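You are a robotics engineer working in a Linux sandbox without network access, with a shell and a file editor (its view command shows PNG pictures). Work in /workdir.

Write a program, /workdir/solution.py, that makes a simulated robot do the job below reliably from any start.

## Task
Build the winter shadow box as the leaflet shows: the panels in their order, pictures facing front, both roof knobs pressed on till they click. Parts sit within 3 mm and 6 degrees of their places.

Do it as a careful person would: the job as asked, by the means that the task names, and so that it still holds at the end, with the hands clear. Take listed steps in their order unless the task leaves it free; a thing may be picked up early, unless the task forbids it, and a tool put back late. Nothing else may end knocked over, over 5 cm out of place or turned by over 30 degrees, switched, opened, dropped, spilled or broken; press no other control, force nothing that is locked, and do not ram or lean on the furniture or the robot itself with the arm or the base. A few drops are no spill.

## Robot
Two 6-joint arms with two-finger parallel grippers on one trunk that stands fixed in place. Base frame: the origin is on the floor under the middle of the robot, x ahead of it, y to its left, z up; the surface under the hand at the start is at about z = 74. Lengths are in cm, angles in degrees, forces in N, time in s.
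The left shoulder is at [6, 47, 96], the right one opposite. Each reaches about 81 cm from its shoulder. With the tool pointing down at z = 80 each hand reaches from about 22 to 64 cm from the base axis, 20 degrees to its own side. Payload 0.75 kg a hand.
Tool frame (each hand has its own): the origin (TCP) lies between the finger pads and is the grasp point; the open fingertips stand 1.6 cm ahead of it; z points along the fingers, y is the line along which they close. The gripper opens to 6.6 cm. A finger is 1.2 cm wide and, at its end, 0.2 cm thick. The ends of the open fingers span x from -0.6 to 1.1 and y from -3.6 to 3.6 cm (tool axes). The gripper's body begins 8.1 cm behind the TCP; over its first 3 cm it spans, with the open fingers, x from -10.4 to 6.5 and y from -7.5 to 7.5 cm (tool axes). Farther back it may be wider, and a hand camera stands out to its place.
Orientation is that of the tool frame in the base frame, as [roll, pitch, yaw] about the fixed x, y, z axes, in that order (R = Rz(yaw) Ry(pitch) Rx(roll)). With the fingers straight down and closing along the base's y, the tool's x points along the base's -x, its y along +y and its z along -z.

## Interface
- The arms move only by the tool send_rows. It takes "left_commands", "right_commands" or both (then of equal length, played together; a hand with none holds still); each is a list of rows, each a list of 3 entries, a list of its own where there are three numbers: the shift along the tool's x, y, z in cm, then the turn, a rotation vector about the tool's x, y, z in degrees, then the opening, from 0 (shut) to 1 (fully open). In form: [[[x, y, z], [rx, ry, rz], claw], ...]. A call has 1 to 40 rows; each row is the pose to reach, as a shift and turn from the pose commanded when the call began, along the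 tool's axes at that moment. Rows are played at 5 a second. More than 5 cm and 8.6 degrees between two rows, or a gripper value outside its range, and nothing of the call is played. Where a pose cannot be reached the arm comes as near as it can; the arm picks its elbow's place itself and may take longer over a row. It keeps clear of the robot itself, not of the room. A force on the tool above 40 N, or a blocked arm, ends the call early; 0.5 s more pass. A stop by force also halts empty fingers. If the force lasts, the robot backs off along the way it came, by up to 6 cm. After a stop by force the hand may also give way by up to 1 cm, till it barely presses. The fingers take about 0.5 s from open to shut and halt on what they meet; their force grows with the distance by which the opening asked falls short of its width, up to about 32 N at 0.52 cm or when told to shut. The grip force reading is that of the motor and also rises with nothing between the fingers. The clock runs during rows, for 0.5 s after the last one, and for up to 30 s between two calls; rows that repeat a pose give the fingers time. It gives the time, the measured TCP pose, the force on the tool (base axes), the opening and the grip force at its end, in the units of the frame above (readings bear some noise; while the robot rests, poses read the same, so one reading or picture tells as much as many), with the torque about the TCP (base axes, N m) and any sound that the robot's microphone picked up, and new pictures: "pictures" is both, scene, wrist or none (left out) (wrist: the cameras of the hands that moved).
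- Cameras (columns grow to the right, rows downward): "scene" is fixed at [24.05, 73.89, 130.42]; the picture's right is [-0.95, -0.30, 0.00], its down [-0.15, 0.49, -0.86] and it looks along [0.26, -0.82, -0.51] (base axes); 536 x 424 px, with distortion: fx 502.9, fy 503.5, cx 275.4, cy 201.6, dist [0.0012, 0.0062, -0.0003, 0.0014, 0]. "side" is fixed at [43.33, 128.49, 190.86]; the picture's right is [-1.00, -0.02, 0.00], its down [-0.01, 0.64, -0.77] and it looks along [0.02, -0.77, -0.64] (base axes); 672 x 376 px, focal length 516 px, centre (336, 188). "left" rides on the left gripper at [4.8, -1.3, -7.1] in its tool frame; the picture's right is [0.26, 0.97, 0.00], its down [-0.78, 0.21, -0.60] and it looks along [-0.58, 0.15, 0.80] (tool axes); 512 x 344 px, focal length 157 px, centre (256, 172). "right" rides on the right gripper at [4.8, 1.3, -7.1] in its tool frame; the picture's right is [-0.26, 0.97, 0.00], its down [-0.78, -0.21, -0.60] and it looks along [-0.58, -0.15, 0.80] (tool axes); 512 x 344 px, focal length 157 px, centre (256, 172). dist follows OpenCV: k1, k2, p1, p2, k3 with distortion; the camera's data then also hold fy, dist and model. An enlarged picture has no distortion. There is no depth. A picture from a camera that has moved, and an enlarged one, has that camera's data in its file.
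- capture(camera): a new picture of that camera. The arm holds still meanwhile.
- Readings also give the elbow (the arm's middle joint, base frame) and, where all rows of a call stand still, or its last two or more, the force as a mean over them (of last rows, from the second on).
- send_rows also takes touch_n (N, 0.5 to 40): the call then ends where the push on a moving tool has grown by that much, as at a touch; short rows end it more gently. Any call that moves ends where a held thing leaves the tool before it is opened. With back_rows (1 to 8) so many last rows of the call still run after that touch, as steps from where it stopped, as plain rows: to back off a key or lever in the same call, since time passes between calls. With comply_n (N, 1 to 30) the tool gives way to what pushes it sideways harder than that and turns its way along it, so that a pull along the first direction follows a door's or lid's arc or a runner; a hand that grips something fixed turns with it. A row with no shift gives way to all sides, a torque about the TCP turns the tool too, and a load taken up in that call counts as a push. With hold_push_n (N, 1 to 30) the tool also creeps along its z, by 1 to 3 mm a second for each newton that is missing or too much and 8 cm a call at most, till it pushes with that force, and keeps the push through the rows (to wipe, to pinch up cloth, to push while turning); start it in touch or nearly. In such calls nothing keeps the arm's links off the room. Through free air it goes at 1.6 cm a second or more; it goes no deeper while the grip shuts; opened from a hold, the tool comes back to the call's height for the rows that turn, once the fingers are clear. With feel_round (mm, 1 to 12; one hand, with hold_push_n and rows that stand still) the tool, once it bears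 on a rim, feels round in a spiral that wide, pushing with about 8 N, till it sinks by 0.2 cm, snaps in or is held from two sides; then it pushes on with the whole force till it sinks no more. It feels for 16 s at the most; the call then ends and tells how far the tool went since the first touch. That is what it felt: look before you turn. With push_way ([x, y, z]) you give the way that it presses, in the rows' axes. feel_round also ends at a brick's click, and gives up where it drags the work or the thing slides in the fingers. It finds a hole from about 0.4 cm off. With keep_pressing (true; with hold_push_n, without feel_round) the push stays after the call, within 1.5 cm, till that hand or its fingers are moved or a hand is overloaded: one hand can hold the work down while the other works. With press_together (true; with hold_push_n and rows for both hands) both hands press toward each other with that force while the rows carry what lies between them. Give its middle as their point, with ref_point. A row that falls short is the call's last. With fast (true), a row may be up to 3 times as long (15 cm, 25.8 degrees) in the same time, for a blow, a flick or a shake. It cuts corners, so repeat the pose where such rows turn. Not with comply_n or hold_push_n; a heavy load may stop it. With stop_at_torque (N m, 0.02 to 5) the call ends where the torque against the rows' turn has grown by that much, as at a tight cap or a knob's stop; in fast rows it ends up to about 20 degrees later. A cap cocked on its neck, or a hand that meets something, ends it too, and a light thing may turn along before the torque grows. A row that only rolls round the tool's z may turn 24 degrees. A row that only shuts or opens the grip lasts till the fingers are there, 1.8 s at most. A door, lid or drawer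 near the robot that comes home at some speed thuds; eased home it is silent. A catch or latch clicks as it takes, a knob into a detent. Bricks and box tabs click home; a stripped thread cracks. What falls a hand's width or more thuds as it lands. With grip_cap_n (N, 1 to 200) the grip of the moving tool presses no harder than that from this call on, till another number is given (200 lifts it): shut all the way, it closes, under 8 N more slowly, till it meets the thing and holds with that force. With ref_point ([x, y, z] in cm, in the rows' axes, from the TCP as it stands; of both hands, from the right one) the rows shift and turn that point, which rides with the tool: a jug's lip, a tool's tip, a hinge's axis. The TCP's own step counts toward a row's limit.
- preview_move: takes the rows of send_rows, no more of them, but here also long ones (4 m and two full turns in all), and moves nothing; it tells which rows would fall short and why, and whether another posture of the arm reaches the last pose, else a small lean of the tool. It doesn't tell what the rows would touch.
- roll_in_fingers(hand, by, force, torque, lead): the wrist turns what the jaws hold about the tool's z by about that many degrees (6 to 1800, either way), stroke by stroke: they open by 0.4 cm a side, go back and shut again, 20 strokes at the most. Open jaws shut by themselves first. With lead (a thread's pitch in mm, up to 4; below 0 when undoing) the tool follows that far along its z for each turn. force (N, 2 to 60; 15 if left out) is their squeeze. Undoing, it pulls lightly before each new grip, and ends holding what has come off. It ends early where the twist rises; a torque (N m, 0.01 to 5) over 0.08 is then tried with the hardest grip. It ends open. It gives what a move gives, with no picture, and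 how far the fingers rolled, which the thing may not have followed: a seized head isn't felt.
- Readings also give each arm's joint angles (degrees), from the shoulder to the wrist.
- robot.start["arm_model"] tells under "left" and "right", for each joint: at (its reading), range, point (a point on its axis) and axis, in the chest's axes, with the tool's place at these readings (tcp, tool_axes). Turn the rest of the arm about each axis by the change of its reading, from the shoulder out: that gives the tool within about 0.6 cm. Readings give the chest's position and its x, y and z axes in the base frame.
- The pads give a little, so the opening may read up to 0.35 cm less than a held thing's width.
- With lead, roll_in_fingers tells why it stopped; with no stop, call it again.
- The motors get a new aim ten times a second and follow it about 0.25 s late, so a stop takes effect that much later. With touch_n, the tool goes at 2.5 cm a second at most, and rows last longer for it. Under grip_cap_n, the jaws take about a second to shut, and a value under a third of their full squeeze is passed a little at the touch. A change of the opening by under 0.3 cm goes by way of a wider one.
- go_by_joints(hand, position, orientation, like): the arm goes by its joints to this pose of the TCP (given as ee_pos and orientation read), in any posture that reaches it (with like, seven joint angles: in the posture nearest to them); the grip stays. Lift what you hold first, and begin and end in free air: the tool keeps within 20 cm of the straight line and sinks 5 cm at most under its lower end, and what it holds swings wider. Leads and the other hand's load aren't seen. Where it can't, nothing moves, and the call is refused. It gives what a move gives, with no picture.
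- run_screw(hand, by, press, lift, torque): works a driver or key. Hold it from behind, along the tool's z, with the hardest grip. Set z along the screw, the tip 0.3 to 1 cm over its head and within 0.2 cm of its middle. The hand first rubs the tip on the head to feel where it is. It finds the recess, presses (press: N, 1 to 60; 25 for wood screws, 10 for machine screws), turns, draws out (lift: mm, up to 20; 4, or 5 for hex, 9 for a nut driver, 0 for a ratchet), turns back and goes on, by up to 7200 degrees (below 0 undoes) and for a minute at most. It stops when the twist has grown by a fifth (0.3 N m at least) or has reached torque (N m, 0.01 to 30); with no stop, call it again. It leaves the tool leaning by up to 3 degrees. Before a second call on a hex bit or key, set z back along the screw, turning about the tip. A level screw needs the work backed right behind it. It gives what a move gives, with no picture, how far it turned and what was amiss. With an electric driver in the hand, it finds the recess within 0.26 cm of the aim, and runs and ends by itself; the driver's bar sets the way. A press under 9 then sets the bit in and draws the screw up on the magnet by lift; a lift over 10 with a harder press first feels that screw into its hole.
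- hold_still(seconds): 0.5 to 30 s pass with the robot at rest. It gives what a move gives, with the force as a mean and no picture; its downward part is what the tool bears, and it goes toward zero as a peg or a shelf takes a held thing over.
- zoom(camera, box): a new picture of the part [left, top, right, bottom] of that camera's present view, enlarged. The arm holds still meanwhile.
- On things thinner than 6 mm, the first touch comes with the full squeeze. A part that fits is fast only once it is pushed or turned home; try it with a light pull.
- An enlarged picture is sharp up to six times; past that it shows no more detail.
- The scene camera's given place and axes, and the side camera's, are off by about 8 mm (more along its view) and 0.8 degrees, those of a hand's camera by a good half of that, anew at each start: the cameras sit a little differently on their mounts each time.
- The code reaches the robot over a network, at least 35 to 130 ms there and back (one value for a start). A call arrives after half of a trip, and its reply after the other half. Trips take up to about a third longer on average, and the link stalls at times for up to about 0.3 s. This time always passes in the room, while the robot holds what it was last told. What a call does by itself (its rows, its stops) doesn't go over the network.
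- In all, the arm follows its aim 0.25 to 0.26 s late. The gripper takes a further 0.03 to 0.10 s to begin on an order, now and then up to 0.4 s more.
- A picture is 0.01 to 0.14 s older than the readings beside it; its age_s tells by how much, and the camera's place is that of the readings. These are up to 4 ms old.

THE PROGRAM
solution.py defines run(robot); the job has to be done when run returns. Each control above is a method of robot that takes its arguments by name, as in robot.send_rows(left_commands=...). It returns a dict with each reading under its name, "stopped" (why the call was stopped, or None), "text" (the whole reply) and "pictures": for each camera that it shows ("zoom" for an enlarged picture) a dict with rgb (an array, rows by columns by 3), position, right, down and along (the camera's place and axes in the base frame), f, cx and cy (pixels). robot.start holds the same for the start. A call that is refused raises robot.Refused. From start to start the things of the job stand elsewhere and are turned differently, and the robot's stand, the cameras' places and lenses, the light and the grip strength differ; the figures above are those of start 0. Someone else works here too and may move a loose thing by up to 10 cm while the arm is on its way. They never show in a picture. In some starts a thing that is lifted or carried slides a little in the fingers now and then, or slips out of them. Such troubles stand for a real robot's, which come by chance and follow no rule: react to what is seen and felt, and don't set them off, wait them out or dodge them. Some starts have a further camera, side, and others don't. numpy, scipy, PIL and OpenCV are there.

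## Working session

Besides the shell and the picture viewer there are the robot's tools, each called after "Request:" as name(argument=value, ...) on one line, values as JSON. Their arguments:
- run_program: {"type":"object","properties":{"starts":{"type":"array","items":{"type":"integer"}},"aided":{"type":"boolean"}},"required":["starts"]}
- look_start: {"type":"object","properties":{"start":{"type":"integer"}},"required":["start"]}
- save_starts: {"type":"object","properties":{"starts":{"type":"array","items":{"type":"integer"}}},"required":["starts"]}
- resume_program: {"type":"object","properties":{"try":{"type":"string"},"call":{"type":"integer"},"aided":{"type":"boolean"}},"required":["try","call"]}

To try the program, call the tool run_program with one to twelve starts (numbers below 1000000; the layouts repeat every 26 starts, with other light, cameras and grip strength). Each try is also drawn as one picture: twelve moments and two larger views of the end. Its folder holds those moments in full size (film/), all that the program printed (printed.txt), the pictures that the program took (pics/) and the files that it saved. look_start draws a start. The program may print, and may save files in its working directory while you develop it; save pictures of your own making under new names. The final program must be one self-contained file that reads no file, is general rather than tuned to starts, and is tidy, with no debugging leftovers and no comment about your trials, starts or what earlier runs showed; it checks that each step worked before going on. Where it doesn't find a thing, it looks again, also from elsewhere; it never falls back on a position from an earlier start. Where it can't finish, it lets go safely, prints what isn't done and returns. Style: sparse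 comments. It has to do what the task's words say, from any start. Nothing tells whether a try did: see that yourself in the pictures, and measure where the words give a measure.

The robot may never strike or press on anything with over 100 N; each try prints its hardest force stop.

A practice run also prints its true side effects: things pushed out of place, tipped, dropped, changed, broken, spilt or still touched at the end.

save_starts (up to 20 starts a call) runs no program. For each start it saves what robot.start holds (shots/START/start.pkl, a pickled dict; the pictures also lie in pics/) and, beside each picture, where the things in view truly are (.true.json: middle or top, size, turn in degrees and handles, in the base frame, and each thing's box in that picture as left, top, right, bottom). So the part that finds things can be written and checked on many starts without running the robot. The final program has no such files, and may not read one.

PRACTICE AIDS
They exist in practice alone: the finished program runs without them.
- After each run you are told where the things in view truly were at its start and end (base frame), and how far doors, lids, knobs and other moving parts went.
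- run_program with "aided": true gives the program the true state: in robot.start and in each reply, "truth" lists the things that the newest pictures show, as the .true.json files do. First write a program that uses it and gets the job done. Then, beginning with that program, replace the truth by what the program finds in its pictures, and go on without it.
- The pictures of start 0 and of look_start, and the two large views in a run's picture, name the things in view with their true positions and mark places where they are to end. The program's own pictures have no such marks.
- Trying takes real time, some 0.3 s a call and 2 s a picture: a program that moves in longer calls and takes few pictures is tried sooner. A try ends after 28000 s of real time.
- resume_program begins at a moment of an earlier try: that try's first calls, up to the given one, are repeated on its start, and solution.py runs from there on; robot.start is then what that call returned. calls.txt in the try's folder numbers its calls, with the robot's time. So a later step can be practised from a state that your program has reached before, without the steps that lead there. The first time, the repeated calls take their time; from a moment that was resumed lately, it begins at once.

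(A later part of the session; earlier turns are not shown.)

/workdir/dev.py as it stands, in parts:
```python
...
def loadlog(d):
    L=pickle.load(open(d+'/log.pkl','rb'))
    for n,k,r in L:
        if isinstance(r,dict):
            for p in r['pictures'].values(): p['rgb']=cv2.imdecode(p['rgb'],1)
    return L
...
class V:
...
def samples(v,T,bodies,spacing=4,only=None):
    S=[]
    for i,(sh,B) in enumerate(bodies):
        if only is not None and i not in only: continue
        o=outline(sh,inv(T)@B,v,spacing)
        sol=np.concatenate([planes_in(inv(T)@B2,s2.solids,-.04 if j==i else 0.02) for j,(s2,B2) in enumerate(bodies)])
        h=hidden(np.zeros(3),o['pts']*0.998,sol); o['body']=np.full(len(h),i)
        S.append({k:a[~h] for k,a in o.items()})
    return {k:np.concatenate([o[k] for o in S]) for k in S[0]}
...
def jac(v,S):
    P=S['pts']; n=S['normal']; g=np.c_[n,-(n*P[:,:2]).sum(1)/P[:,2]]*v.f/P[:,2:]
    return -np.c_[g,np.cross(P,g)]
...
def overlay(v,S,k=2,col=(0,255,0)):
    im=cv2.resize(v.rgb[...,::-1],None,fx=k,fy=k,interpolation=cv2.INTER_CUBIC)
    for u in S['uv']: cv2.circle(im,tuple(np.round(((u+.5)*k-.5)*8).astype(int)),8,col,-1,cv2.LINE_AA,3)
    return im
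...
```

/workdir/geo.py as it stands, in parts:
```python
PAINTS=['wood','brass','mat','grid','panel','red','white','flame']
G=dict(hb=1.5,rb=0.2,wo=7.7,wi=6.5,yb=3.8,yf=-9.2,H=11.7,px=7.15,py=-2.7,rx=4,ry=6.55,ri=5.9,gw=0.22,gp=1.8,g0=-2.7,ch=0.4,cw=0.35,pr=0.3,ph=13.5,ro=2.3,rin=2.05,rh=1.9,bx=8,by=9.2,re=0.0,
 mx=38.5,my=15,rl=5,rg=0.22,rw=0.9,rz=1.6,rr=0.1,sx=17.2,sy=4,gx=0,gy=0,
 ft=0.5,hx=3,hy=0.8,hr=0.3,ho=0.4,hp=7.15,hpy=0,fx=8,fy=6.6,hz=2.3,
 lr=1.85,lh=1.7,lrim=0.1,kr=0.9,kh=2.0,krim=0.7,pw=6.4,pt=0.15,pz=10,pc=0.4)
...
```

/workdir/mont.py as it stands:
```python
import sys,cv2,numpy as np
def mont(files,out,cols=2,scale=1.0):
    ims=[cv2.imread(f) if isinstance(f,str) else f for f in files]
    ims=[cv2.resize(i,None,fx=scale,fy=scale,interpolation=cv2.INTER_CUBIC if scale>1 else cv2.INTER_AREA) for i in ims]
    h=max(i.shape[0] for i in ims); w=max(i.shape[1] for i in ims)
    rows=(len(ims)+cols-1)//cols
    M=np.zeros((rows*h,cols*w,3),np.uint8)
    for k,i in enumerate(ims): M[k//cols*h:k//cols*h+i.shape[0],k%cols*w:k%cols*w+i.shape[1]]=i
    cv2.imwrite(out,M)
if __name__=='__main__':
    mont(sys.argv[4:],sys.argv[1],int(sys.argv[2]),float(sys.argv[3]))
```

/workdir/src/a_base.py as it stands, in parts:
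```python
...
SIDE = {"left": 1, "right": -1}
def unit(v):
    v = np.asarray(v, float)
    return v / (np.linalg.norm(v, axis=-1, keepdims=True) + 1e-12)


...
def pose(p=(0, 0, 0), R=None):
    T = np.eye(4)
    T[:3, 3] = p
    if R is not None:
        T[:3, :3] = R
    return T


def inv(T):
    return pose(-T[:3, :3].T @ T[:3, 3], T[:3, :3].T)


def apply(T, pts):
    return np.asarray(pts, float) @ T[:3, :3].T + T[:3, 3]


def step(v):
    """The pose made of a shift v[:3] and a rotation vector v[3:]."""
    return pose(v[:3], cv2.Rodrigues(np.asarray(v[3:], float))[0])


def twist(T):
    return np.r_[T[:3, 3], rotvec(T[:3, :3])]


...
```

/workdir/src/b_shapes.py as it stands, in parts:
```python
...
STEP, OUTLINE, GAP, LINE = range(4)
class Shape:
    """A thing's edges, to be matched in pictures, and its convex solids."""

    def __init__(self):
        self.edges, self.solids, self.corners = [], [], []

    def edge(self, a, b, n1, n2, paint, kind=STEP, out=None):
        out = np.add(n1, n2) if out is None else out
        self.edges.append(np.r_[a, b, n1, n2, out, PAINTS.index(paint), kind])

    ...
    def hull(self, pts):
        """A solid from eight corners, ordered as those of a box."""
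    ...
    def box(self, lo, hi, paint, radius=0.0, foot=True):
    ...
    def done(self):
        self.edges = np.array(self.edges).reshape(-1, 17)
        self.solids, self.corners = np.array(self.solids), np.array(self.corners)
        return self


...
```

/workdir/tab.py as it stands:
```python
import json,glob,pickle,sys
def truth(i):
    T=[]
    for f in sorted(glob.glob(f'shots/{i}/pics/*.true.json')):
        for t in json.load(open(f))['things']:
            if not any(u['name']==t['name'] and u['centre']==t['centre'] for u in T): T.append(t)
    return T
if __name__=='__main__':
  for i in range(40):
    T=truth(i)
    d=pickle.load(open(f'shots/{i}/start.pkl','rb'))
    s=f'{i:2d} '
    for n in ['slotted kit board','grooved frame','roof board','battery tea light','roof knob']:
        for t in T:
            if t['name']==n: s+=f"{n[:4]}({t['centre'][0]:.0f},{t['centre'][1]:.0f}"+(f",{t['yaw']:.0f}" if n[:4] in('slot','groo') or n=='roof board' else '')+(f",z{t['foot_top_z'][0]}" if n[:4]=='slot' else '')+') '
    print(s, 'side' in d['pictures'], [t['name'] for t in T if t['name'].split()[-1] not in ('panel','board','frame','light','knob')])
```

View /workdir/v/a.png

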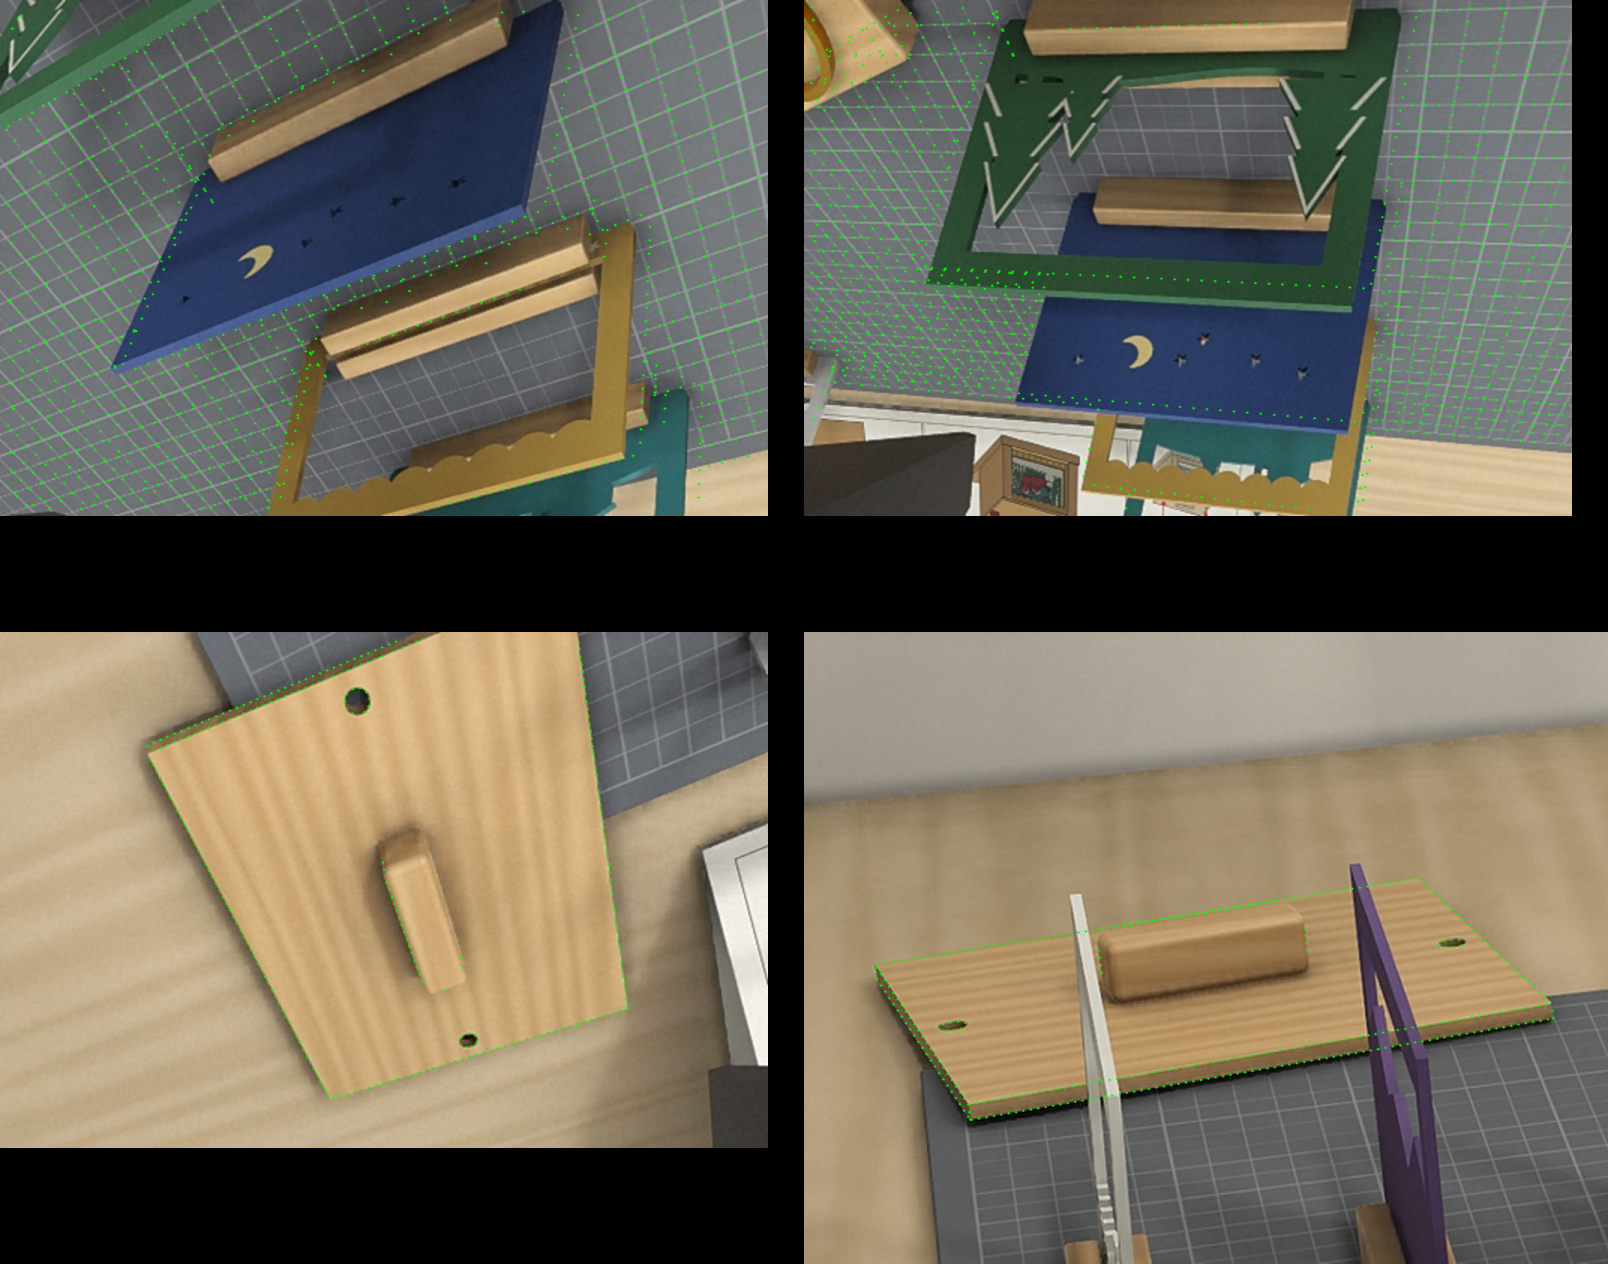

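```bash
cd /workdir
cat > src/c_see.py <<'E'


# ---------------------------------------------------------------- pictures

def hidden(pts, solids):
    """Which points lie behind one of the solids; both are given in the camera's frame."""
    if not len(solids) or not len(pts):
        return np.zeros(len(pts), bool)
    flat = solids.reshape(-1, 4).astype(np.float32)
    rate = (flat[:, :3] @ pts.T.astype(np.float32)).reshape(-1, 6, len(pts))
    rate[rate == 0] = 1e-9
    t = -flat[:, 3].reshape(-1, 6, 1) / rate
    enter = np.where(rate < 0, t, -np.inf).max(1)
    leave = np.where(rate > 0, t, np.inf).min(1)
    return ((enter < leave) & (enter < 0.998) & (leave > 0)).any(0)


def planes_in(T, solids, grow=0.0):
    n = solids[..., :3] @ T[:3, :3].T
    return np.concatenate([n, (solids[..., 3] - n @ T[:3, 3] - grow)[..., None]], -1)


def outline(shape, T, view, spacing, margin):
    """Points on the edges that face the camera; T is the shape's pose in the camera's frame."""
    e = shape.edges
    to_eye = inv(T)[:3, 3] - (e[:, 0:3] + e[:, 3:6]) / 2
    d1, d2 = (to_eye * e[:, 6:9]).sum(1), (to_eye * e[:, 9:12]).sum(1)
    rim = (d1 > 0) != (d2 > 0)
    keep = np.flatnonzero(np.where(e[:, 16] == OUTLINE, rim, (d1 > 0) | (d2 > 0)))
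    a, b = apply(T, e[keep, 0:3]), apply(T, e[keep, 3:6])
    pieces = np.ceil(np.linalg.norm(b - a, axis=1) / 1.5).astype(int)
    i = np.repeat(np.arange(len(a)), pieces)
    d = (b - a)[i] / pieces[i, None]
    a = a[i] + d * (np.arange(len(i)) - (np.cumsum(pieces) - pieces)[i])[:, None]
    ok = (a[:, 2] > 2) & (a[:, 2] + d[:, 2] > 2)
    a, d, k = a[ok], d[ok], keep[i][ok]
    ua, ub = view.project(a), view.project(a + d)
    ok = view.inside((ua + ub) / 2, margin + 60)
    a, d, k, run = a[ok], d[ok], k[ok], (ub - ua)[ok]
    length = np.linalg.norm(run, axis=1) + 1e-9
    ends = np.cumsum(length * np.where(e[k, 16] == LINE, 0.3, 1))
    s = np.arange(spacing / 2, ends[-1] if len(ends) else 0, spacing)
    i = np.searchsorted(ends, s)
    pts = a[i] + d[i] * (1 - (ends[i] - s) / np.diff(ends, prepend=0)[i])[:, None]
    uv, k = view.project(pts), k[i]
    normal = run[i][:, ::-1] * (1, -1) / length[i, None]
    outward = view.project(pts + 0.01 * e[k, 12:15] @ T[:3, :3].T) - uv
    normal *= np.where((outward * normal).sum(1) < 0, -1, 1)[:, None]
    kind = np.where(rim[k] & (e[k, 16] == STEP), OUTLINE, e[k, 16]).astype(int)
    found = {"pts": pts, "uv": uv, "normal": normal, "paint": e[k, 15].astype(int), "kind": kind, "edge": k}
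    return chosen(found, view.inside(uv, margin))


def chosen(samples, ok):
    return {k: v[ok] for k, v in samples.items()}


class View:
    """One picture, with the camera node that took it."""

    def __init__(self, pic, camera):
        self.camera, self.rgb, self.f = camera, pic["rgb"], pic["f"]
        self.c = np.array([pic["cx"], pic["cy"]]) - 0.5
        if pic.get("dist") is not None:
            K = np.array([[self.f, 0, self.c[0]], [0, self.f, self.c[1]], [0, 0, 1]])
            lens = K.copy()
            lens[1, 1] = pic.get("fy", self.f)
            self.rgb = cv2.undistort(self.rgb, lens, np.array(pic["dist"], float), None, K)
        self.img = self.rgb.astype(np.float32)
        self.size = np.array(self.rgb.shape[1::-1])
        self.levels = {}

    def project(self, pts):
        return self.f * pts[..., :2] / pts[..., 2:] + self.c

    def rays(self, uv):
        uv = (np.asarray(uv, float) - self.c) / self.f
        return np.concatenate([uv, np.ones(uv.shape[:-1] + (1,))], -1)

    def inside(self, uv, margin=0):
        return ((uv > -margin) & (uv < self.size - 1 + margin)).all(-1)

    def read(self, uv):
        uv = uv.astype(np.float32)
        return cv2.remap(self.img, uv[..., 0], uv[..., 1], cv2.INTER_LINEAR, borderMode=cv2.BORDER_REPLICATE)

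    def likeness(self, colours, paint):
        return likeness(colours / self.camera.tint, paint)

    def peaks(self, S, reach):
        """Offsets and strengths of the picture's edges along each sample's normal."""
        s = np.arange(-reach - 4, reach + 5)
        line = S["uv"][:, None] + S["normal"][:, None] * s[None, :, None]
        along = (S["normal"][:, ::-1] * (1, -1))[:, None]
        C = sum(self.read(line + a * along) for a in (-1.5, 0, 1.5)) / 3
        D, grey = ndimage.gaussian_filter1d(C, 0.8, axis=1, order=1), C.mean(2)
        level = ndimage.uniform_filter1d(grey, 5, axis=1)
        ridge = np.maximum(3 * (ndimage.gaussian_filter1d(grey, 0.9, axis=1) - ndimage.gaussian_filter1d(grey, 2, axis=1)), 0)
        kind = S["kind"][:, None]
        g = np.select([kind == GAP, kind == LINE], [np.maximum(-D.mean(2), 0), ridge / 3], np.linalg.norm(D, axis=2) / 1.73)
        a, b, c = g[:, 3:-5], g[:, 4:-4], g[:, 5:-3]
        top = (b >= a) & (b > c)
        offset = s[4:-4] + np.where(top, (a - c) / (2 * (a - 2 * b + c) - 1e-9), 0)
        q = (b / (level[:, 4:-4] + 15)) ** 2
        strength = top * q / (q + np.where(kind == GAP, 0.04, 0.018) ** 2)
        paint = S["paint"][:, None]
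        inner, outer = self.likeness(C[:, 2:-6], paint), self.likeness(C[:, 6:-2], paint)
        strength *= np.where((kind == OUTLINE) & (paint != WOOD), inner * (1 - 0.6 * outer), inner)
        return offset, strength

    def maps(self, level):
        """Edge strength by direction, and likeness to each paint, in a picture shrunk by 2**level."""
        if level not in self.levels:
            k = 2 ** level
            small = cv2.resize(self.img, None, fx=1 / k, fy=1 / k, interpolation=cv2.INTER_AREA)
            soft = cv2.GaussianBlur(small, (0, 0), 0.6)
            gx, gy = (cv2.Sobel(soft, cv2.CV_32F, *d, ksize=3) / 8 for d in ((1, 0), (0, 1)))
            light = cv2.blur(soft.mean(2), (3, 3)) + 15
            xx, xy, yy = ((a * b).mean(2) / light ** 2 for a, b in ((gx, gx), (gx, gy), (gy, gy)))
            power, angle = (xx + yy) / (xx + yy + 0.045 ** 2), 0.5 * np.arctan2(2 * xy, xx - yy)
            edges = []
            for a in np.arange(8) * math.pi / 8:
                e = cv2.GaussianBlur(power * np.cos(angle - a) ** 8, (0, 0), 0.9)
                edges.append(e - 0.8 * cv2.GaussianBlur(e, (0, 0), 5))
            paints = [cv2.GaussianBlur(cv2.dilate(self.likeness(small, p).astype(np.float32), np.ones((3, 3))), (0, 0), 0.7)
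                      for p in range(len(PAINTS))]
            self.levels[level] = [np.pad(np.array(m, np.float32), ((0, 0), (1, 1), (1, 1))) for m in (edges, paints)]
        return self.levels[level]

    def rough_score(self, uv, normal, paint, level):
        """How well each row of sample places (guesses x samples x 2) lies on edges of its paint."""
        edges, paints = self.maps(level)
        h, w = edges.shape[1:]
        at = (uv + 0.5) / 2 ** level + 1
        cell = np.clip(at[..., 1], 0, h - 1).astype(np.int32) * w + np.clip(at[..., 0], 0, w - 1).astype(np.int32)
        way = np.round(np.arctan2(normal[..., 1], normal[..., 0]) * 8 / math.pi).astype(np.int32) % 8
        return (edges.ravel()[way * (h * w) + cell] * paints.ravel()[paint * (h * w) + cell]).sum(-1)


# ---------------------------------------------------------------- where things are

def adjoint(T):
    R, t = T[:3, :3], T[:3, 3]
    return np.block([[R, np.cross(t, R.T).T], [np.zeros((3, 3)), R]])


def spread(cm, deg):
    return np.r_[np.broadcast_to(cm, 3), np.radians(np.broadcast_to(deg, 3))]


class Node:
    """A pose relative to a parent; its uncertainty is a block of the belief's covariance."""

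    def __init__(self, name, cols, shape=None):
        self.name, self.cols, self.shape = name, cols, shape
        self.T, self.parent, self.known = np.eye(4), None, False
        self.basis, self.tint = np.eye(6), np.ones(3, np.float32)

    def local(self, delta=None):
        return self.T if delta is None else self.T @ step(self.basis @ delta[self.cols])

    def world(self, delta=None):
        return self.parent.world(delta) @ self.local(delta) if self.parent else self.local(delta)

    def chain(self):
        return [self] + (self.parent.chain() if self.parent else [])

    def commit(self, delta):
        self.T = self.local(delta)


class Belief:
    """Poses of hands, cameras and things with one joint covariance, kept up from pictures."""

    def __init__(self):
        self.nodes, self.P = [], np.zeros((0, 0))
        self.rng = np.random.default_rng(0)

    def room_for(self, n):
        self.P = np.pad(self.P, (0, n))
        return np.arange(len(self.P) - n, len(self.P))

    def add(self, name, shape=None):
        self.nodes.append(Node(name, self.room_for(6), shape))
        return self.nodes[-1]

    def put(self, node, T, sigma, parent=None):
        """Set a node anew; T is relative to the parent."""
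        node.T, node.parent, node.known = T, parent, True
        self.P[node.cols], self.P[:, node.cols] = 0, 0
        self.loosen(node, sigma)

    def loosen(self, node, sigma):
        self.P[node.cols, node.cols] += np.square(sigma)

    def motion(self, node, other, delta=None, frame=None):
        """How the state moves node relative to other, as a twist in the given frame (other's own)."""
        if frame is None:
            frame = other.world(delta)
        B, back = np.zeros((6, len(self.P))), inv(frame)
        for sign, end in ((1, node), (-1, other)):
            for n in end.chain() if end else []:
                B[:, n.cols] += sign * adjoint(back @ n.world(delta)) @ n.basis
        return B

    def doubt(self, node, other):
        """Standard deviations of node's pose relative to other, in node's axes."""
        B = self.motion(node, other, frame=node.world())
        return np.sqrt(np.diag(B @ self.P @ B.T))

    def hand_to(self, node, parent, sigma=0.0):
        """Let node ride with another parent from now on."""
        W = node.world()
        F = np.eye(len(self.P))
        F[node.cols] = self.motion(node, parent, frame=W)
        self.P = F @ self.P @ F.T
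        node.T, node.parent = inv(parent.world()) @ W if parent else W, parent
        self.loosen(node, sigma)

    def commit(self, delta):
        for n in self.nodes:
            n.commit(delta)

    def tell(self, H, miss, sigma):
        """A linear measurement: H @ delta = miss, within sigma."""
        K = self.P @ H.T @ np.linalg.inv(H @ self.P @ H.T + np.diag(np.square(sigma)))
        self.P = self.P - K @ H @ self.P
        self.commit(K @ miss)

    def samples(self, view, things, delta, spacing=5, margin=-5, lines=True):
        back = inv(view.camera.world(delta))
        poses = {n: back @ n.world(delta) for n in self.nodes if n.shape and n.known}
        blocks = []
        for n, T in poses.items():
            c = apply(T, n.shape.corners)
            uv = view.project(np.concatenate([c[..., :2], np.maximum(c[..., 2:], 0.01)], -1))
            seen = (c[..., 2].max(1) > 0) & (uv.max(1) > -margin - 5).all(1) & (uv.min(1) < view.size + margin + 5).all(1)
            blocks.append((n, planes_in(T, n.shape.solids[seen])))
        parts = []
        for i, n in enumerate(things):
            S = outline(n.shape, poses[n], view, spacing, margin)
            if not lines:
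                S = chosen(S, S["kind"] != LINE)
            solids = [p - (0, 0, 0, -0.04 if m is n else m.shape.blur) for m, p in blocks if m is not n or not n.shape.convex]
            S["thing"] = np.full(len(S["uv"]), i)
            parts.append(chosen(S, ~hidden(S["pts"], np.concatenate(solids) if solids else [])))
        return {k: np.concatenate([p[k] for p in parts]) for k in parts[0]}

    def flow(self, view, things, delta, S, root):
        """Each sample's motion in the picture (samples x 2 x state), for the whitened state."""
        P = S["pts"]
        J = np.zeros((len(P), 2, root.shape[1]))
        g = np.concatenate([np.broadcast_to(np.eye(2), (len(P), 2, 2)), -P[:, :2, None] / P[:, 2:, None]], 2) * (view.f / P[:, 2:, None])
        g = np.concatenate([g, np.cross(P[:, None], g)], 2)
        for i, n in enumerate(things):
            J[S["thing"] == i] = g[S["thing"] == i] @ (self.motion(n, view.camera, delta) @ root)
        return J

    def guesses(self, view, things, root):
        """A few states under which the things lie roughly on the picture's edges."""
        zero = np.zeros(root.shape[1])
        S = self.samples(view, things, None, 3, 30, lines=False)
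        if len(S["uv"]) < 10:
            return [zero]
        S = chosen(S, np.unique(np.linspace(0, len(S["uv"]) - 1, 350).astype(int)))
        J = self.flow(view, things, None, S, root).reshape(-1, len(zero))
        _, size, axes = np.linalg.svd(J / math.sqrt(len(S["uv"])), full_matrices=False)
        if size[0] < 1.5:
            return [zero]
        k = min(9, max(1, (size > 0.5).sum()))
        size, axes = size[:k], axes[:k]
        J, uv = (J @ axes.T).T.astype(np.float32), S["uv"].astype(np.float32)
        top = int(np.clip(math.ceil(math.log2(size[0] / 9)), 0, 3))
        z = self.rng.normal(size=(4000 if size[0] > 5 else 1000, k)) * 1.25
        z[0] = 0
        for level in [top] + list(range(top, -1, -1)) + [0]:
            z = z.astype(np.float32)
            score = view.rough_score(uv + (z @ J).reshape(len(z), -1, 2), S["normal"], S["paint"], level)
            score = score / len(uv) - 0.0008 * (z * z).sum(1)
            order, best = np.argsort(-score)[:400], []
            while len(order) and len(best) < 16:
                best.append(z[order[0]])
                order = order[np.linalg.norm((z[order] - best[-1]) * size, axis=1) > 2 * 2 ** level + 1]
            best = np.array(best)
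            jitter = self.rng.normal(size=(len(best), 120, k)) * np.minimum(1.3 * 2 ** level / size, 0.8)
            jitter *= np.linspace(0, 1.3, 120)[:, None]
            z = (best[:, None] + jitter).reshape(-1, k)
        return [zero] + list(best[:5] @ axes)

    def refine(self, view, things, root, z, rounds):
        for sigma, lines in rounds:
            S = self.samples(view, things, root @ z, lines=lines)
            if len(S["uv"]) < 8:
                return None
            J = np.einsum("na,nak->nk", S["normal"], self.flow(view, things, root @ z, S, root))
            offset, strength = view.peaks(S, int(2 * sigma + 2.5))
            noise = 0.5 ** 2 + (0.02 * view.f / S["pts"][:, 2]) ** 2
            start, rows = z, np.arange(len(J))
            for _ in range(3):
                miss = offset - (J @ (z - start))[:, None]
                fit = strength * np.exp(-0.5 * (miss / sigma) ** 2)
                pick = fit.argmax(1)
                fit, miss = fit[rows, pick], miss[rows, pick]
                total = np.bincount(S["thing"], fit, len(things))
                w = fit / noise * np.minimum(0.4, 80 / (total + 1))[S["thing"]]
                H = np.eye(len(z)) + J.T @ (J * w[:, None])
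                z = z + np.linalg.solve(H, J.T @ (w * miss) - z)
        count = np.bincount(S["thing"], minlength=len(things))
        solid = S["kind"] != LINE
        return {"z": z, "H": H, "count": count, "each": total / np.maximum(count, 1), "share": fit.mean(),
                "S": S, "fit": fit, "merit": (fit - 0.3)[solid].sum() + (fit - 0.15)[~solid].sum() - z @ z}

    def match(self, view, things, need=0.45, least=25):
        """Fit things to a picture; the belief takes the fit if that share of their edges is found."""
        value, vector = np.linalg.eigh(self.P)
        root = vector[:, value > 1e-11] * np.sqrt(value[value > 1e-11])
        moving = np.concatenate([self.motion(n, view.camera) @ root for n in things])
        _, size, axes = np.linalg.svd(moving, full_matrices=False)
        root = root @ axes[size > 1e-7].T
        rounds = ((3.5, False), (2, False), (1.5, True), (1.2, True))
        fits = [f for f in (self.refine(view, things, root, z, rounds) for z in self.guesses(view, things, root)) if f]
        best = max(fits, key=lambda f: f["merit"], default=None)
        best = best and self.refine(view, things, root, best["z"], ((1.5, True), (1.2, True)))
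        self.last = best
        if not best or best["share"] < need or best["count"].sum() < least:
            return None
        self.P = self.P - root @ (np.eye(len(best["z"])) - np.linalg.inv(best["H"])) @ root.T
        self.commit(root @ best["z"])
        return best
E
python3 - <<'E'
s=open('/workdir/src/b_shapes.py').read()
s=s.replace('''    def __init__(self):
        self.edges, self.solids, self.corners = [], [], []
''','''    def __init__(self, convex=False, blur=0.03):
        self.edges, self.solids, self.corners = [], [], []
        self.convex, self.blur = convex, blur
''')
open('/workdir/src/b_shapes.py','w').write(s)
s=open('/workdir/dev.py').read()
s=s.replace("outline(sh,inv(T)@B,v,spacing)","outline(sh,inv(T)@B,v,spacing,-4)").replace("hidden(np.zeros(3),o['pts']*0.998,sol)","hidden(o['pts'],sol)")
open('/workdir/dev.py','w').write(s)
s=open('/workdir/geo.py').read()
s=s.replace("PAINTS=['wood','brass','mat','grid','panel','red','white','flame']","PAINTS=['wood','brass','mat','grid','panel','red','white','flame','black']; WOOD=0\ndef likeness(c,p): return np.ones(c.shape[:-1],np.float32)*np.where(np.asarray(p)==4,.7,1)")
s+='''
G.update(ft=.45,hx=2.8,hy=.75,hr=.3,ho=.37,hp=7.1,hpy=0,hz=2.3,rg=.22,rw=.8,rl=5,rz=1.6,rr=.1,xb0=.6,xb1=2.3,t0=.2,t1=2.4,zt=1.6,yi=0)
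def panel_shape(g,paint='panel',low=3):
    s=Shape(); s.box((-g['pw'],-g['pt'],0),(g['pw'],g['pt'],g['pz']),paint)
    for e in s.edges: e[16]=OUTLINE
    s.solids,s.corners=[],[]
    s.solid((-6.4,-.15,0),(6.4,.15,low)); s.solid((-6.4,-.15,8.5),(6.4,.15,10))
    for k in (1,-1): s.solid((k*5.3,-.15,0),(k*6.4,.15,10))
    return s.done()
def finger_shape(g,gap):
    s=Shape(blur=.15)
    for k in (1,-1):
        def P(sx,o,lv):
            z=(g['zt'],-4)[lv]; return np.array([sx*(g['xb0'],g['xb1'])[lv],k*(gap/2+g['yi']+o*(g['t0'],g['t1'])[lv]),z])
        s.hull([P(sx,o,lv) for sx in (-1,1) for o in (0,1) for lv in (0,1)])
        s.solid((-2.4,k*gap/2,-8),(2.4,k*(gap/2+2.8),-3.5))
        nx=unit(np.cross(P(1,0,1)-P(1,0,0),Y)); nx*=np.sign(nx[0]); no=unit(np.cross(P(1,1,1)-P(1,1,0),X)); no*=np.sign(no[1])*k
        m=lambda a,b:a+(b-a)*.55
        s.edge(P(1,1,0),m(P(1,1,0),P(1,1,1)),nx,no,'black',OUTLINE)
        if gap>.1 or gap<0:
          s.edge(P(1,0,0),m(P(1,0,0),P(1,0,1)),nx,-k*Y,'black',OUTLINE)
          s.edge(P(-1,0,0),m(P(-1,0,0),P(-1,0,1)),nx*(-1,1,1),-k*Y,'black',OUTLINE)
          s.edge(P(1,0,0),P(-1,0,0),Z,-k*Y,'black',OUTLINE)
        s.edge(P(1,0,0),P(1,1,0),Z,nx,'black',OUTLINE)
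    return s.done()
'''
open('/workdir/geo.py','w').write(s)
E
cat > t5.py <<'E'
exec(open('dev.py').read())
def reading(r, h): return pose(r[h + '_ee_pos'], Rotation.from_euler('xyz', r[h + '_orientation'], degrees=True).as_matrix())
groups=[];ims=[]
for run in ('006_start0','006_start19'):
    L=loadlog('runs/'+run)
    for h in SIDE:
        vs=[]
        for i,(n,k,r) in enumerate(L):
            if n=='zoom' and k['camera']==h:
                m=L[i-2][2]; v=V(r['pictures']['zoom']); v.gap=m[h+'_finger_gap']; v.Tt=inv(reading(m,h))@v.T; vs.append(v)
        print(run,h,np.round(twist(vs[0].Tt),3),np.round(twist(vs[5].Tt),3),[v.gap for v in vs])
        groups.append([vs[0].Tt,[v for v in vs if v.gap>1]])
keys=['xb0','xb1','t0','t1']
prior=np.diag(1/spread(.4,.45)**2); T0=[g[0].copy() for g in groups]
for R,sig in [(30,15)]*4+[(16,7)]*4+[(8,3)]*4+[(4,1.3)]*6:
    n=len(keys)+6*len(groups); H=np.eye(n)*1.; b=np.zeros(n); qs=[]
    for gi,g in enumerate(groups):
        sl=slice(len(keys)+6*gi,len(keys)+6*gi+6); H[sl,sl]+=prior*30; b[sl]-=30*prior@twist(inv(T0[gi])@g[0])
        for v in g[1]:
            sh=finger_shape(G,v.gap); dE=[(finger_shape({**G,k:G[k]+1e-3},v.gap).edges-sh.edges)/1e-3 for k in keys]
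            S=samples(v,g[0],[(sh,np.eye(4))],3); S['kind'][:]=GAP; S['normal']*=-1; o,w=peaks(v,S,R,sig); qs.append(w.mean())
            Jc=jac(v,S); e=sh.edges[S['edge']]; P=apply(g[0],S['pts']); d=e[:,3:6]-e[:,:3]; t=(((P-e[:,:3])*d).sum(1)/(d*d).sum(1))[:,None]
            J=np.zeros((len(o),n)); J[:,sl]=Jc
            for k,D in enumerate(dE):
                D=D[S['edge']]; J[:,k]=-((((1-t)*D[:,:3]+t*D[:,3:6])@g[0][:3,:3])*Jc[:,:3]).sum(1)*(sig<10)
            H+=J.T@(J*w[:,None]); b+=J.T@(w*o)
    d=np.linalg.solve(H,b)
    for k,x in zip(keys,d): G[k]+=x
    for gi,g in enumerate(groups): g[0]=g[0]@step(d[len(keys)+6*gi:][:6])
print({k:round(G[k],3) for k in keys},np.round(qs,2))
for g,t in zip(groups,T0): print(np.round(g[0][:3,3]-t[:3,3],2),np.round(np.degrees(twist(inv(t)@g[0])[3:]),2))
mont([overlay(v,samples(v,g[0],[(finger_shape(G,v.gap),np.eye(4))],6),1) for g in groups[:2] for v in (g[1][0],g[1][1],g[1][3])],'v/a.png',3,1)
E
python3 t5.py
```

```text
006_start0 left [ 4.864 -1.356 -7.102 -0.545 -0.419  1.262] [ 4.811 -1.365 -7.056 -0.546 -0.418  1.262] [6.61, 0.0, 0.0, 2.01, 2.01, 3.99, 0.0, 6.61, 1.98, 1.98, 0.0, 0.0, 6.57]
006_start0 right [ 4.948  1.241 -6.964 -0.449 -0.582  1.758] [ 4.985  1.292 -7.003 -0.448 -0.582  1.757] [6.61, 0.0, 0.0, 2.01, 2.01, 3.99, 0.0, 6.61, 1.98, 1.98, 0.0, 0.0, 6.61]
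006_start19 left [ 4.882 -1.203 -7.083 -0.545 -0.419  1.264] [ 4.873 -1.288 -7.157 -0.545 -0.418  1.266] [6.59, 0.0, 0.0, 1.98, 1.98, 4.0, 0.0, 6.59, 1.95, 1.95, 0.0, 0.0, 6.56]
006_start19 right [ 4.921  1.353 -6.988 -0.451 -0.583  1.758] [ 4.855  1.358 -6.932 -0.45  -0.584  1.759] [6.59, 0.0, 0.0, 1.98, 1.98, 4.0, 0.0, 6.59, 2.02, 2.02, 0.0, 0.0, 6.56]
{'xb0': np.float64(0.441), 'xb1': np.float64(1.434), 't0': np.float64(0.448), 't1': np.float64(1.429)} [0.71 0.42 0.43 0.47 0.71 0.37 0.27 0.62 0.21 0.37 0.26 0.29 0.2  0.44
 0.39 0.18 0.48 0.59 0.58 0.42 0.47 0.6  0.38 0.4  0.65 0.33 0.26 0.54
 0.63 0.32 0.41 0.62]
[-1.17  0.09  0.96] [-0.12  0.06 -0.62]
[-0.58 -0.04 -0.31] [-0.2   0.22 -0.11]
[-0.44 -0.27 -0.39] [ 0.29 -0.06 -0.21]
[-1.04  0.06  0.73] [-0.19  0.31 -1.01]
```

View /workdir/v/a.png

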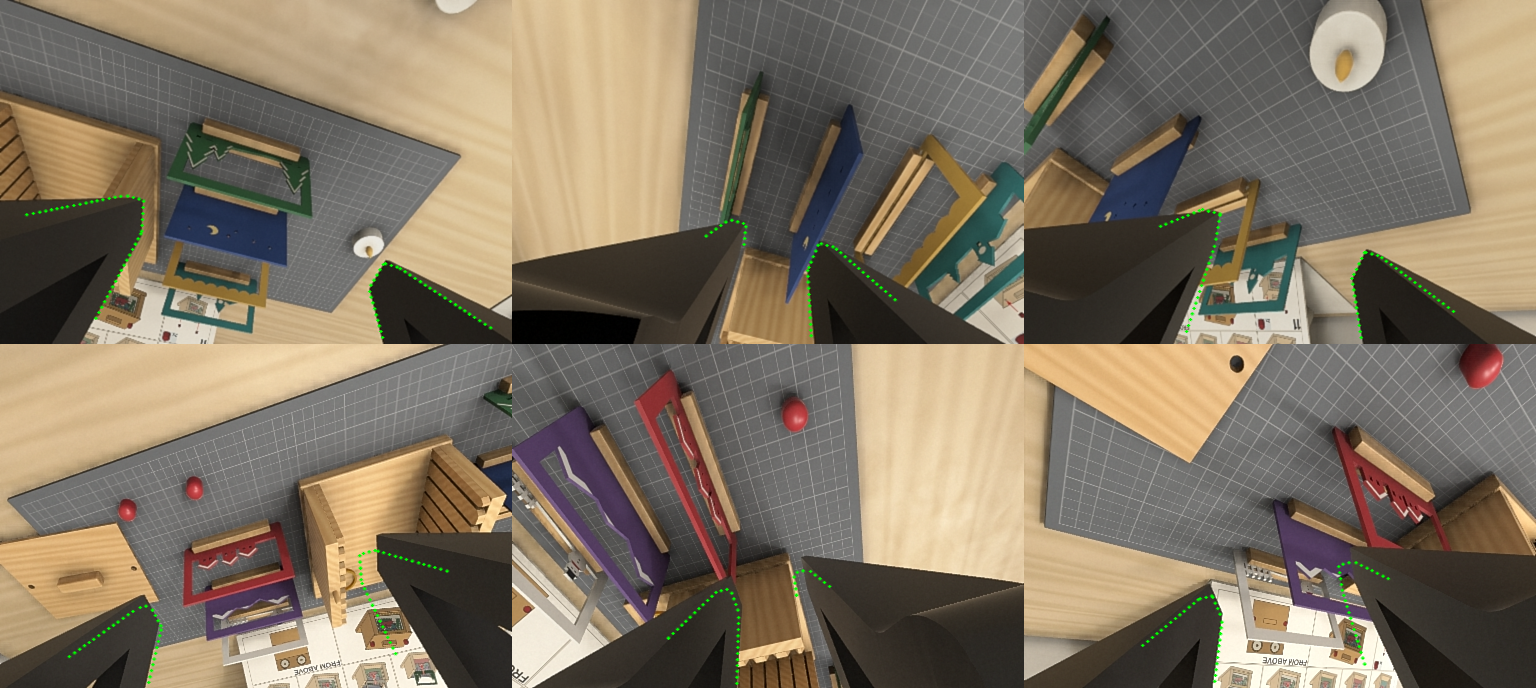

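```bash
cd /workdir; cat > t5.py <<'E'
exec(open('dev.py').read())
from scipy.optimize import least_squares
def reading(r, h): return pose(r[h + '_ee_pos'], Rotation.from_euler('xyz', r[h + '_orientation'], degrees=True).as_matrix())
groups=[]
def prep(v):
    m=(v.img.max(2)<68).astype(np.uint8); m=cv2.morphologyEx(m,cv2.MORPH_OPEN,np.ones((3,3)))
    n,lab=cv2.connectedComponents(m); m=np.isin(lab,[l for l in np.unique(lab[-1]) if l>0]); m=ndimage.binary_fill_holes(np.pad(m,((0,1),(0,0)),constant_values=True))[:-1]
    v.D=ndimage.distance_transform_edt(~m)-ndimage.distance_transform_edt(m); v.D=v.D-np.sign(v.D)*.5; return v
for run in ('006_start0','006_start19'):
    L=loadlog('runs/'+run)
    for h in SIDE:
        vs=[]
        for i,(n,k,r) in enumerate(L):
            if n=='zoom' and k['camera']==h:
                m=L[i-2][2]; v=prep(V(r['pictures']['zoom'])); v.gap=m[h+'_finger_gap']; v.Tt=inv(reading(m,h))@v.T; v.Tt[:3,3]=(4.85,-1.3*SIDE[h],-7.05); vs.append(v)
        groups.append([vs[0].Tt,[vs[i] for i in (0,1,3,5,8,10,12)]])
for i in range(1,40,2):
    d=pickle.load(open(f'shots/{i}/start.pkl','rb'))
    for h in SIDE:
        v=prep(V(d['pictures'][h])); v.gap=d[h+'_finger_gap']; T=inv(reading(d,h))@v.T; T[:3,3]=(4.85,-1.3*SIDE[h],-7.05); groups.append([T,[v]])
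def pts(g,gap):
    xb0,xb1,t0,t1,xa0,xa1,yi0,yi1=g; out=[]; s=np.linspace(0.02,1,8)[:,None]
    for k in (1,-1):
        P=lambda x,y,z:np.array([x,k*(gap/2+y),z])
        a,b=P(xb0,t0,1.6),P(xb1,t1,-1); out.append(a+(b-a)*s)
        if gap>1:
            a,b=P(xb0,yi0,1.6),P(xa0,yi0,1.6); out.append(a+(b-a)*s[::2])
        if gap>3:
            a,b=P(xa0,yi0,1.6),P(xa1,yi1,-1); out.append(a+(b-a)*s)
    return np.vstack(out)
def res(x):
    r=[]
    for i,(T,vs) in enumerate(groups):
        d=x[8+6*i:14+6*i]; Ti=inv(T@step(d*spread(.3,.3))); r.append(d*1.)
        for v in vs:
            uv=v.project(apply(Ti,pts(x[:8],v.gap))); r.append(ndimage.map_coordinates(v.D,[uv[:,1],uv[:,0]],order=1,mode='nearest')*(uv[:,1]<340)*(1 if v.f>200 else 1.5))
    return np.concatenate(r)
x=np.r_[.6,1.4,.2,1.2,-.6,-1.4,0,0,np.zeros(6*len(groups))]
from scipy.sparse import lil_matrix
for fs in (10,2,.7):
    x=least_squares(res,x,loss='soft_l1',f_scale=fs,diff_step=None,max_nfev=25,x_scale=1).x
    print(np.round(x[:8],2),np.median(np.abs(res(x))))
D=np.array([((T@step(x[8+6*i:14+6*i]*spread(.3,.3)))[:3,3]-T[:3,3]) for i,(T,vs) in enumerate(groups)]); print(np.round(D[:4],2),D[::2].mean(0),D[1::2].mean(0),D.std(0))
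ims=[]
for i in (0,1):
  T,vs=groups[i]
  for v in (vs[0],vs[1],vs[2]): ims.append(overlay(v,{'uv':v.project(apply(inv(T@step(x[8+6*i:14+6*i]*spread(.3,.3))),pts(x[:8],v.gap)))},2)[300:])
mont(ims,'v/a.png',2,.8)
E
time python3 t5.py
```

```text
[ 0.89  1.73  0.15  0.25 -0.06 -0.78  0.15  0.27] 0.9380737550204152
[ 0.93  1.83  0.24 -0.    0.01 -0.72  0.13  0.25] 0.7414996336114981
[ 0.95  1.86  0.24 -0.02  0.03 -0.69  0.12  0.25] 0.6407758867388509
[[-0.53  0.48  0.56]
 [-0.38 -0.56  0.19]
 [ 0.06  0.23 -0.91]
 [-0.36 -0.22  0.36]] [ 0.03110312  0.18203492 -0.02145281] [ 0.04005276 -0.03680385 -0.20207201] [0.29986922 0.32869073 0.51812349]
real	1m47.475s
user	2m0.255s
sys	0m0.686s
```

View /workdir/v/a.png

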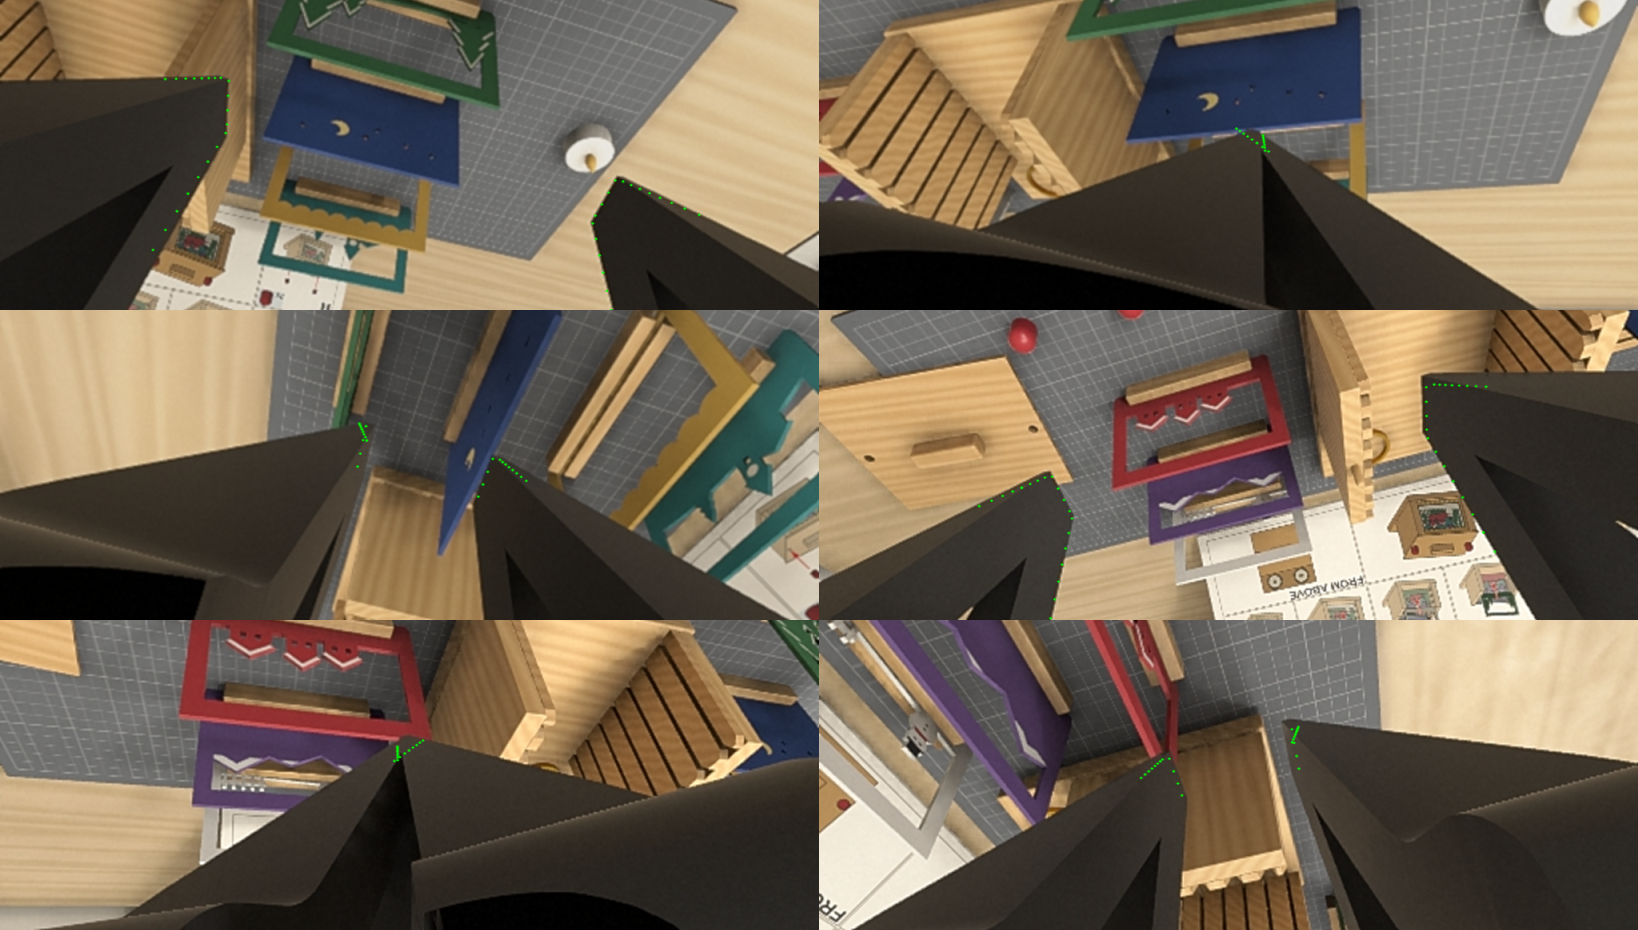

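```bash
cd /workdir; python3 - <<'E'
s=open('t5.py').read()
s=s[:s.index('def pts(g,gap)')].replace('range(1,40,2)','range(1,40,1)')
s+='''
def hulls(g,gap):
    xb0,xb1,t0,t1,xa0,xa1,yi0,yi1,xc0,xc1=g
    return [np.array([[x,k*(gap/2+y),z] for x,y,z in ((xb0,yi0,1.6),(xb0+xc0,t0,1.6),(xa0,yi0,1.6),(xa0,t0,1.6),(xb1,yi1,-2),(xb1+xc1,t1,-2),(xa1,yi1,-2),(xa1,t1,-2))]) for k in (1,-1)]
def sd(uv,q):
    h=uv[cv2.convexHull(uv.astype(np.float32),returnPoints=False)[:,0]]; e=np.roll(h,-1,0)-h; n=unit(e[:,::-1]*(1,-1))
    return ((q[:,None]-h)*n).sum(2).max(1)
for T,vs in groups:
    for v in vs:
        ys,xs=np.nonzero((np.abs(v.D)<.6)); q=np.c_[xs,ys].astype(float); q=q[(ys<340)]
        keep=np.zeros(len(q),bool)
        for k in (1,-1):
            t=v.project(apply(inv(T),[.6,k*v.gap/2,1.6])); c=q[np.linalg.norm(q-t,axis=1)<v.f*.15]
            if len(c): t=c[c[:,1].argmin()]; keep|=np.linalg.norm(q-t,axis=1)<v.f*.2
        v.q=q[keep][::6]; v.d=v.D[v.q[:,1].astype(int),v.q[:,0].astype(int)]
N=10; g0=np.array([.8,2,.2,1.8,-.4,-1.6,0,0,0,0])
def rg(g,d,T,vs):
    Ti=inv(T@step(d*spread(.35,.3))); r=[d*1.5]
    for v in vs:
        r.append(np.min([sd(v.project(apply(Ti,h)),v.q) for h in hulls(g,v.gap)],0)-v.d)
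    return np.concatenate(r)
def res(x): return np.concatenate([(x[:N]-g0)*np.r_[1,1,30,1,1,1,10,10,10,3]]+[rg(x[:N],x[N+6*i:N+6+6*i],*g) for i,g in enumerate(groups)])
x=np.r_[g0,np.zeros(6*len(groups))]
ns=[len(rg(g0,np.zeros(6),*g)) for g in groups]; sp=np.zeros((N+sum(ns),len(x)),bool); sp[:,:N]=1; o=N
for i,n in enumerate(ns): sp[o:o+n,N+6*i:N+6+6*i]=1; o+=n
for fs in (10,2,.7):
    x=least_squares(res,x,loss='soft_l1',f_scale=fs,max_nfev=20,jac_sparsity=sp,diff_step=None).x
    print(np.round(x[:N],2),np.median(np.abs(res(x))))
Ts=[T@step(x[N+6*i:N+6+6*i]*spread(.35,.3)) for i,(T,vs) in enumerate(groups)]
D=np.array([t[:3,3]-g[0][:3,3] for t,g in zip(Ts,groups)]); print(np.round(D[:4],2),D[::2].mean(0),D[1::2].mean(0),D.std(0))
ims=[]
for i in (0,1):
  T,vs=groups[i]
  for v in (vs[0],vs[1],vs[2]):
    im=overlay(v,{'uv':[]},2)
    for h in hulls(x[:N],v.gap):
        uv=v.project(apply(inv(Ts[i]),h)); cv2.polylines(im,[cv2.convexHull(((uv+.5)*2).astype(np.int32))],True,(0,255,0))
    ims.append(im[300:])
mont(ims,'v/a.png',2,.7)
'''
open('t5.py','w').write(s)
E
time python3 t5.py
```

```text
[ 0.72  1.63  1.59  0.87 -0.2  -2.3   0.22  1.   -0.66 -0.  ] 1.0574030591973334
[ 0.81  1.74  1.62  0.93 -0.2  -2.02  0.17  1.   -0.68 -0.  ] 0.8543222182973387
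[ 0.81  1.75  1.65  0.75 -0.2  -1.7   0.17  1.   -0.69  0.  ] 0.7814277814402435
[[-0.6   1.01  0.47]
 [ 0.14 -0.12  0.3 ]
 [-0.04 -0.25 -0.71]
 [ 0.33 -0.85  0.61]] [ 0.0097486   0.13635036 -0.2176899 ] [ 0.09910041  0.00970922 -0.36583024] [0.38066848 0.3390109  0.54714521]
real	0m16.002s
user	0m15.500s
sys	0m0.660s
```

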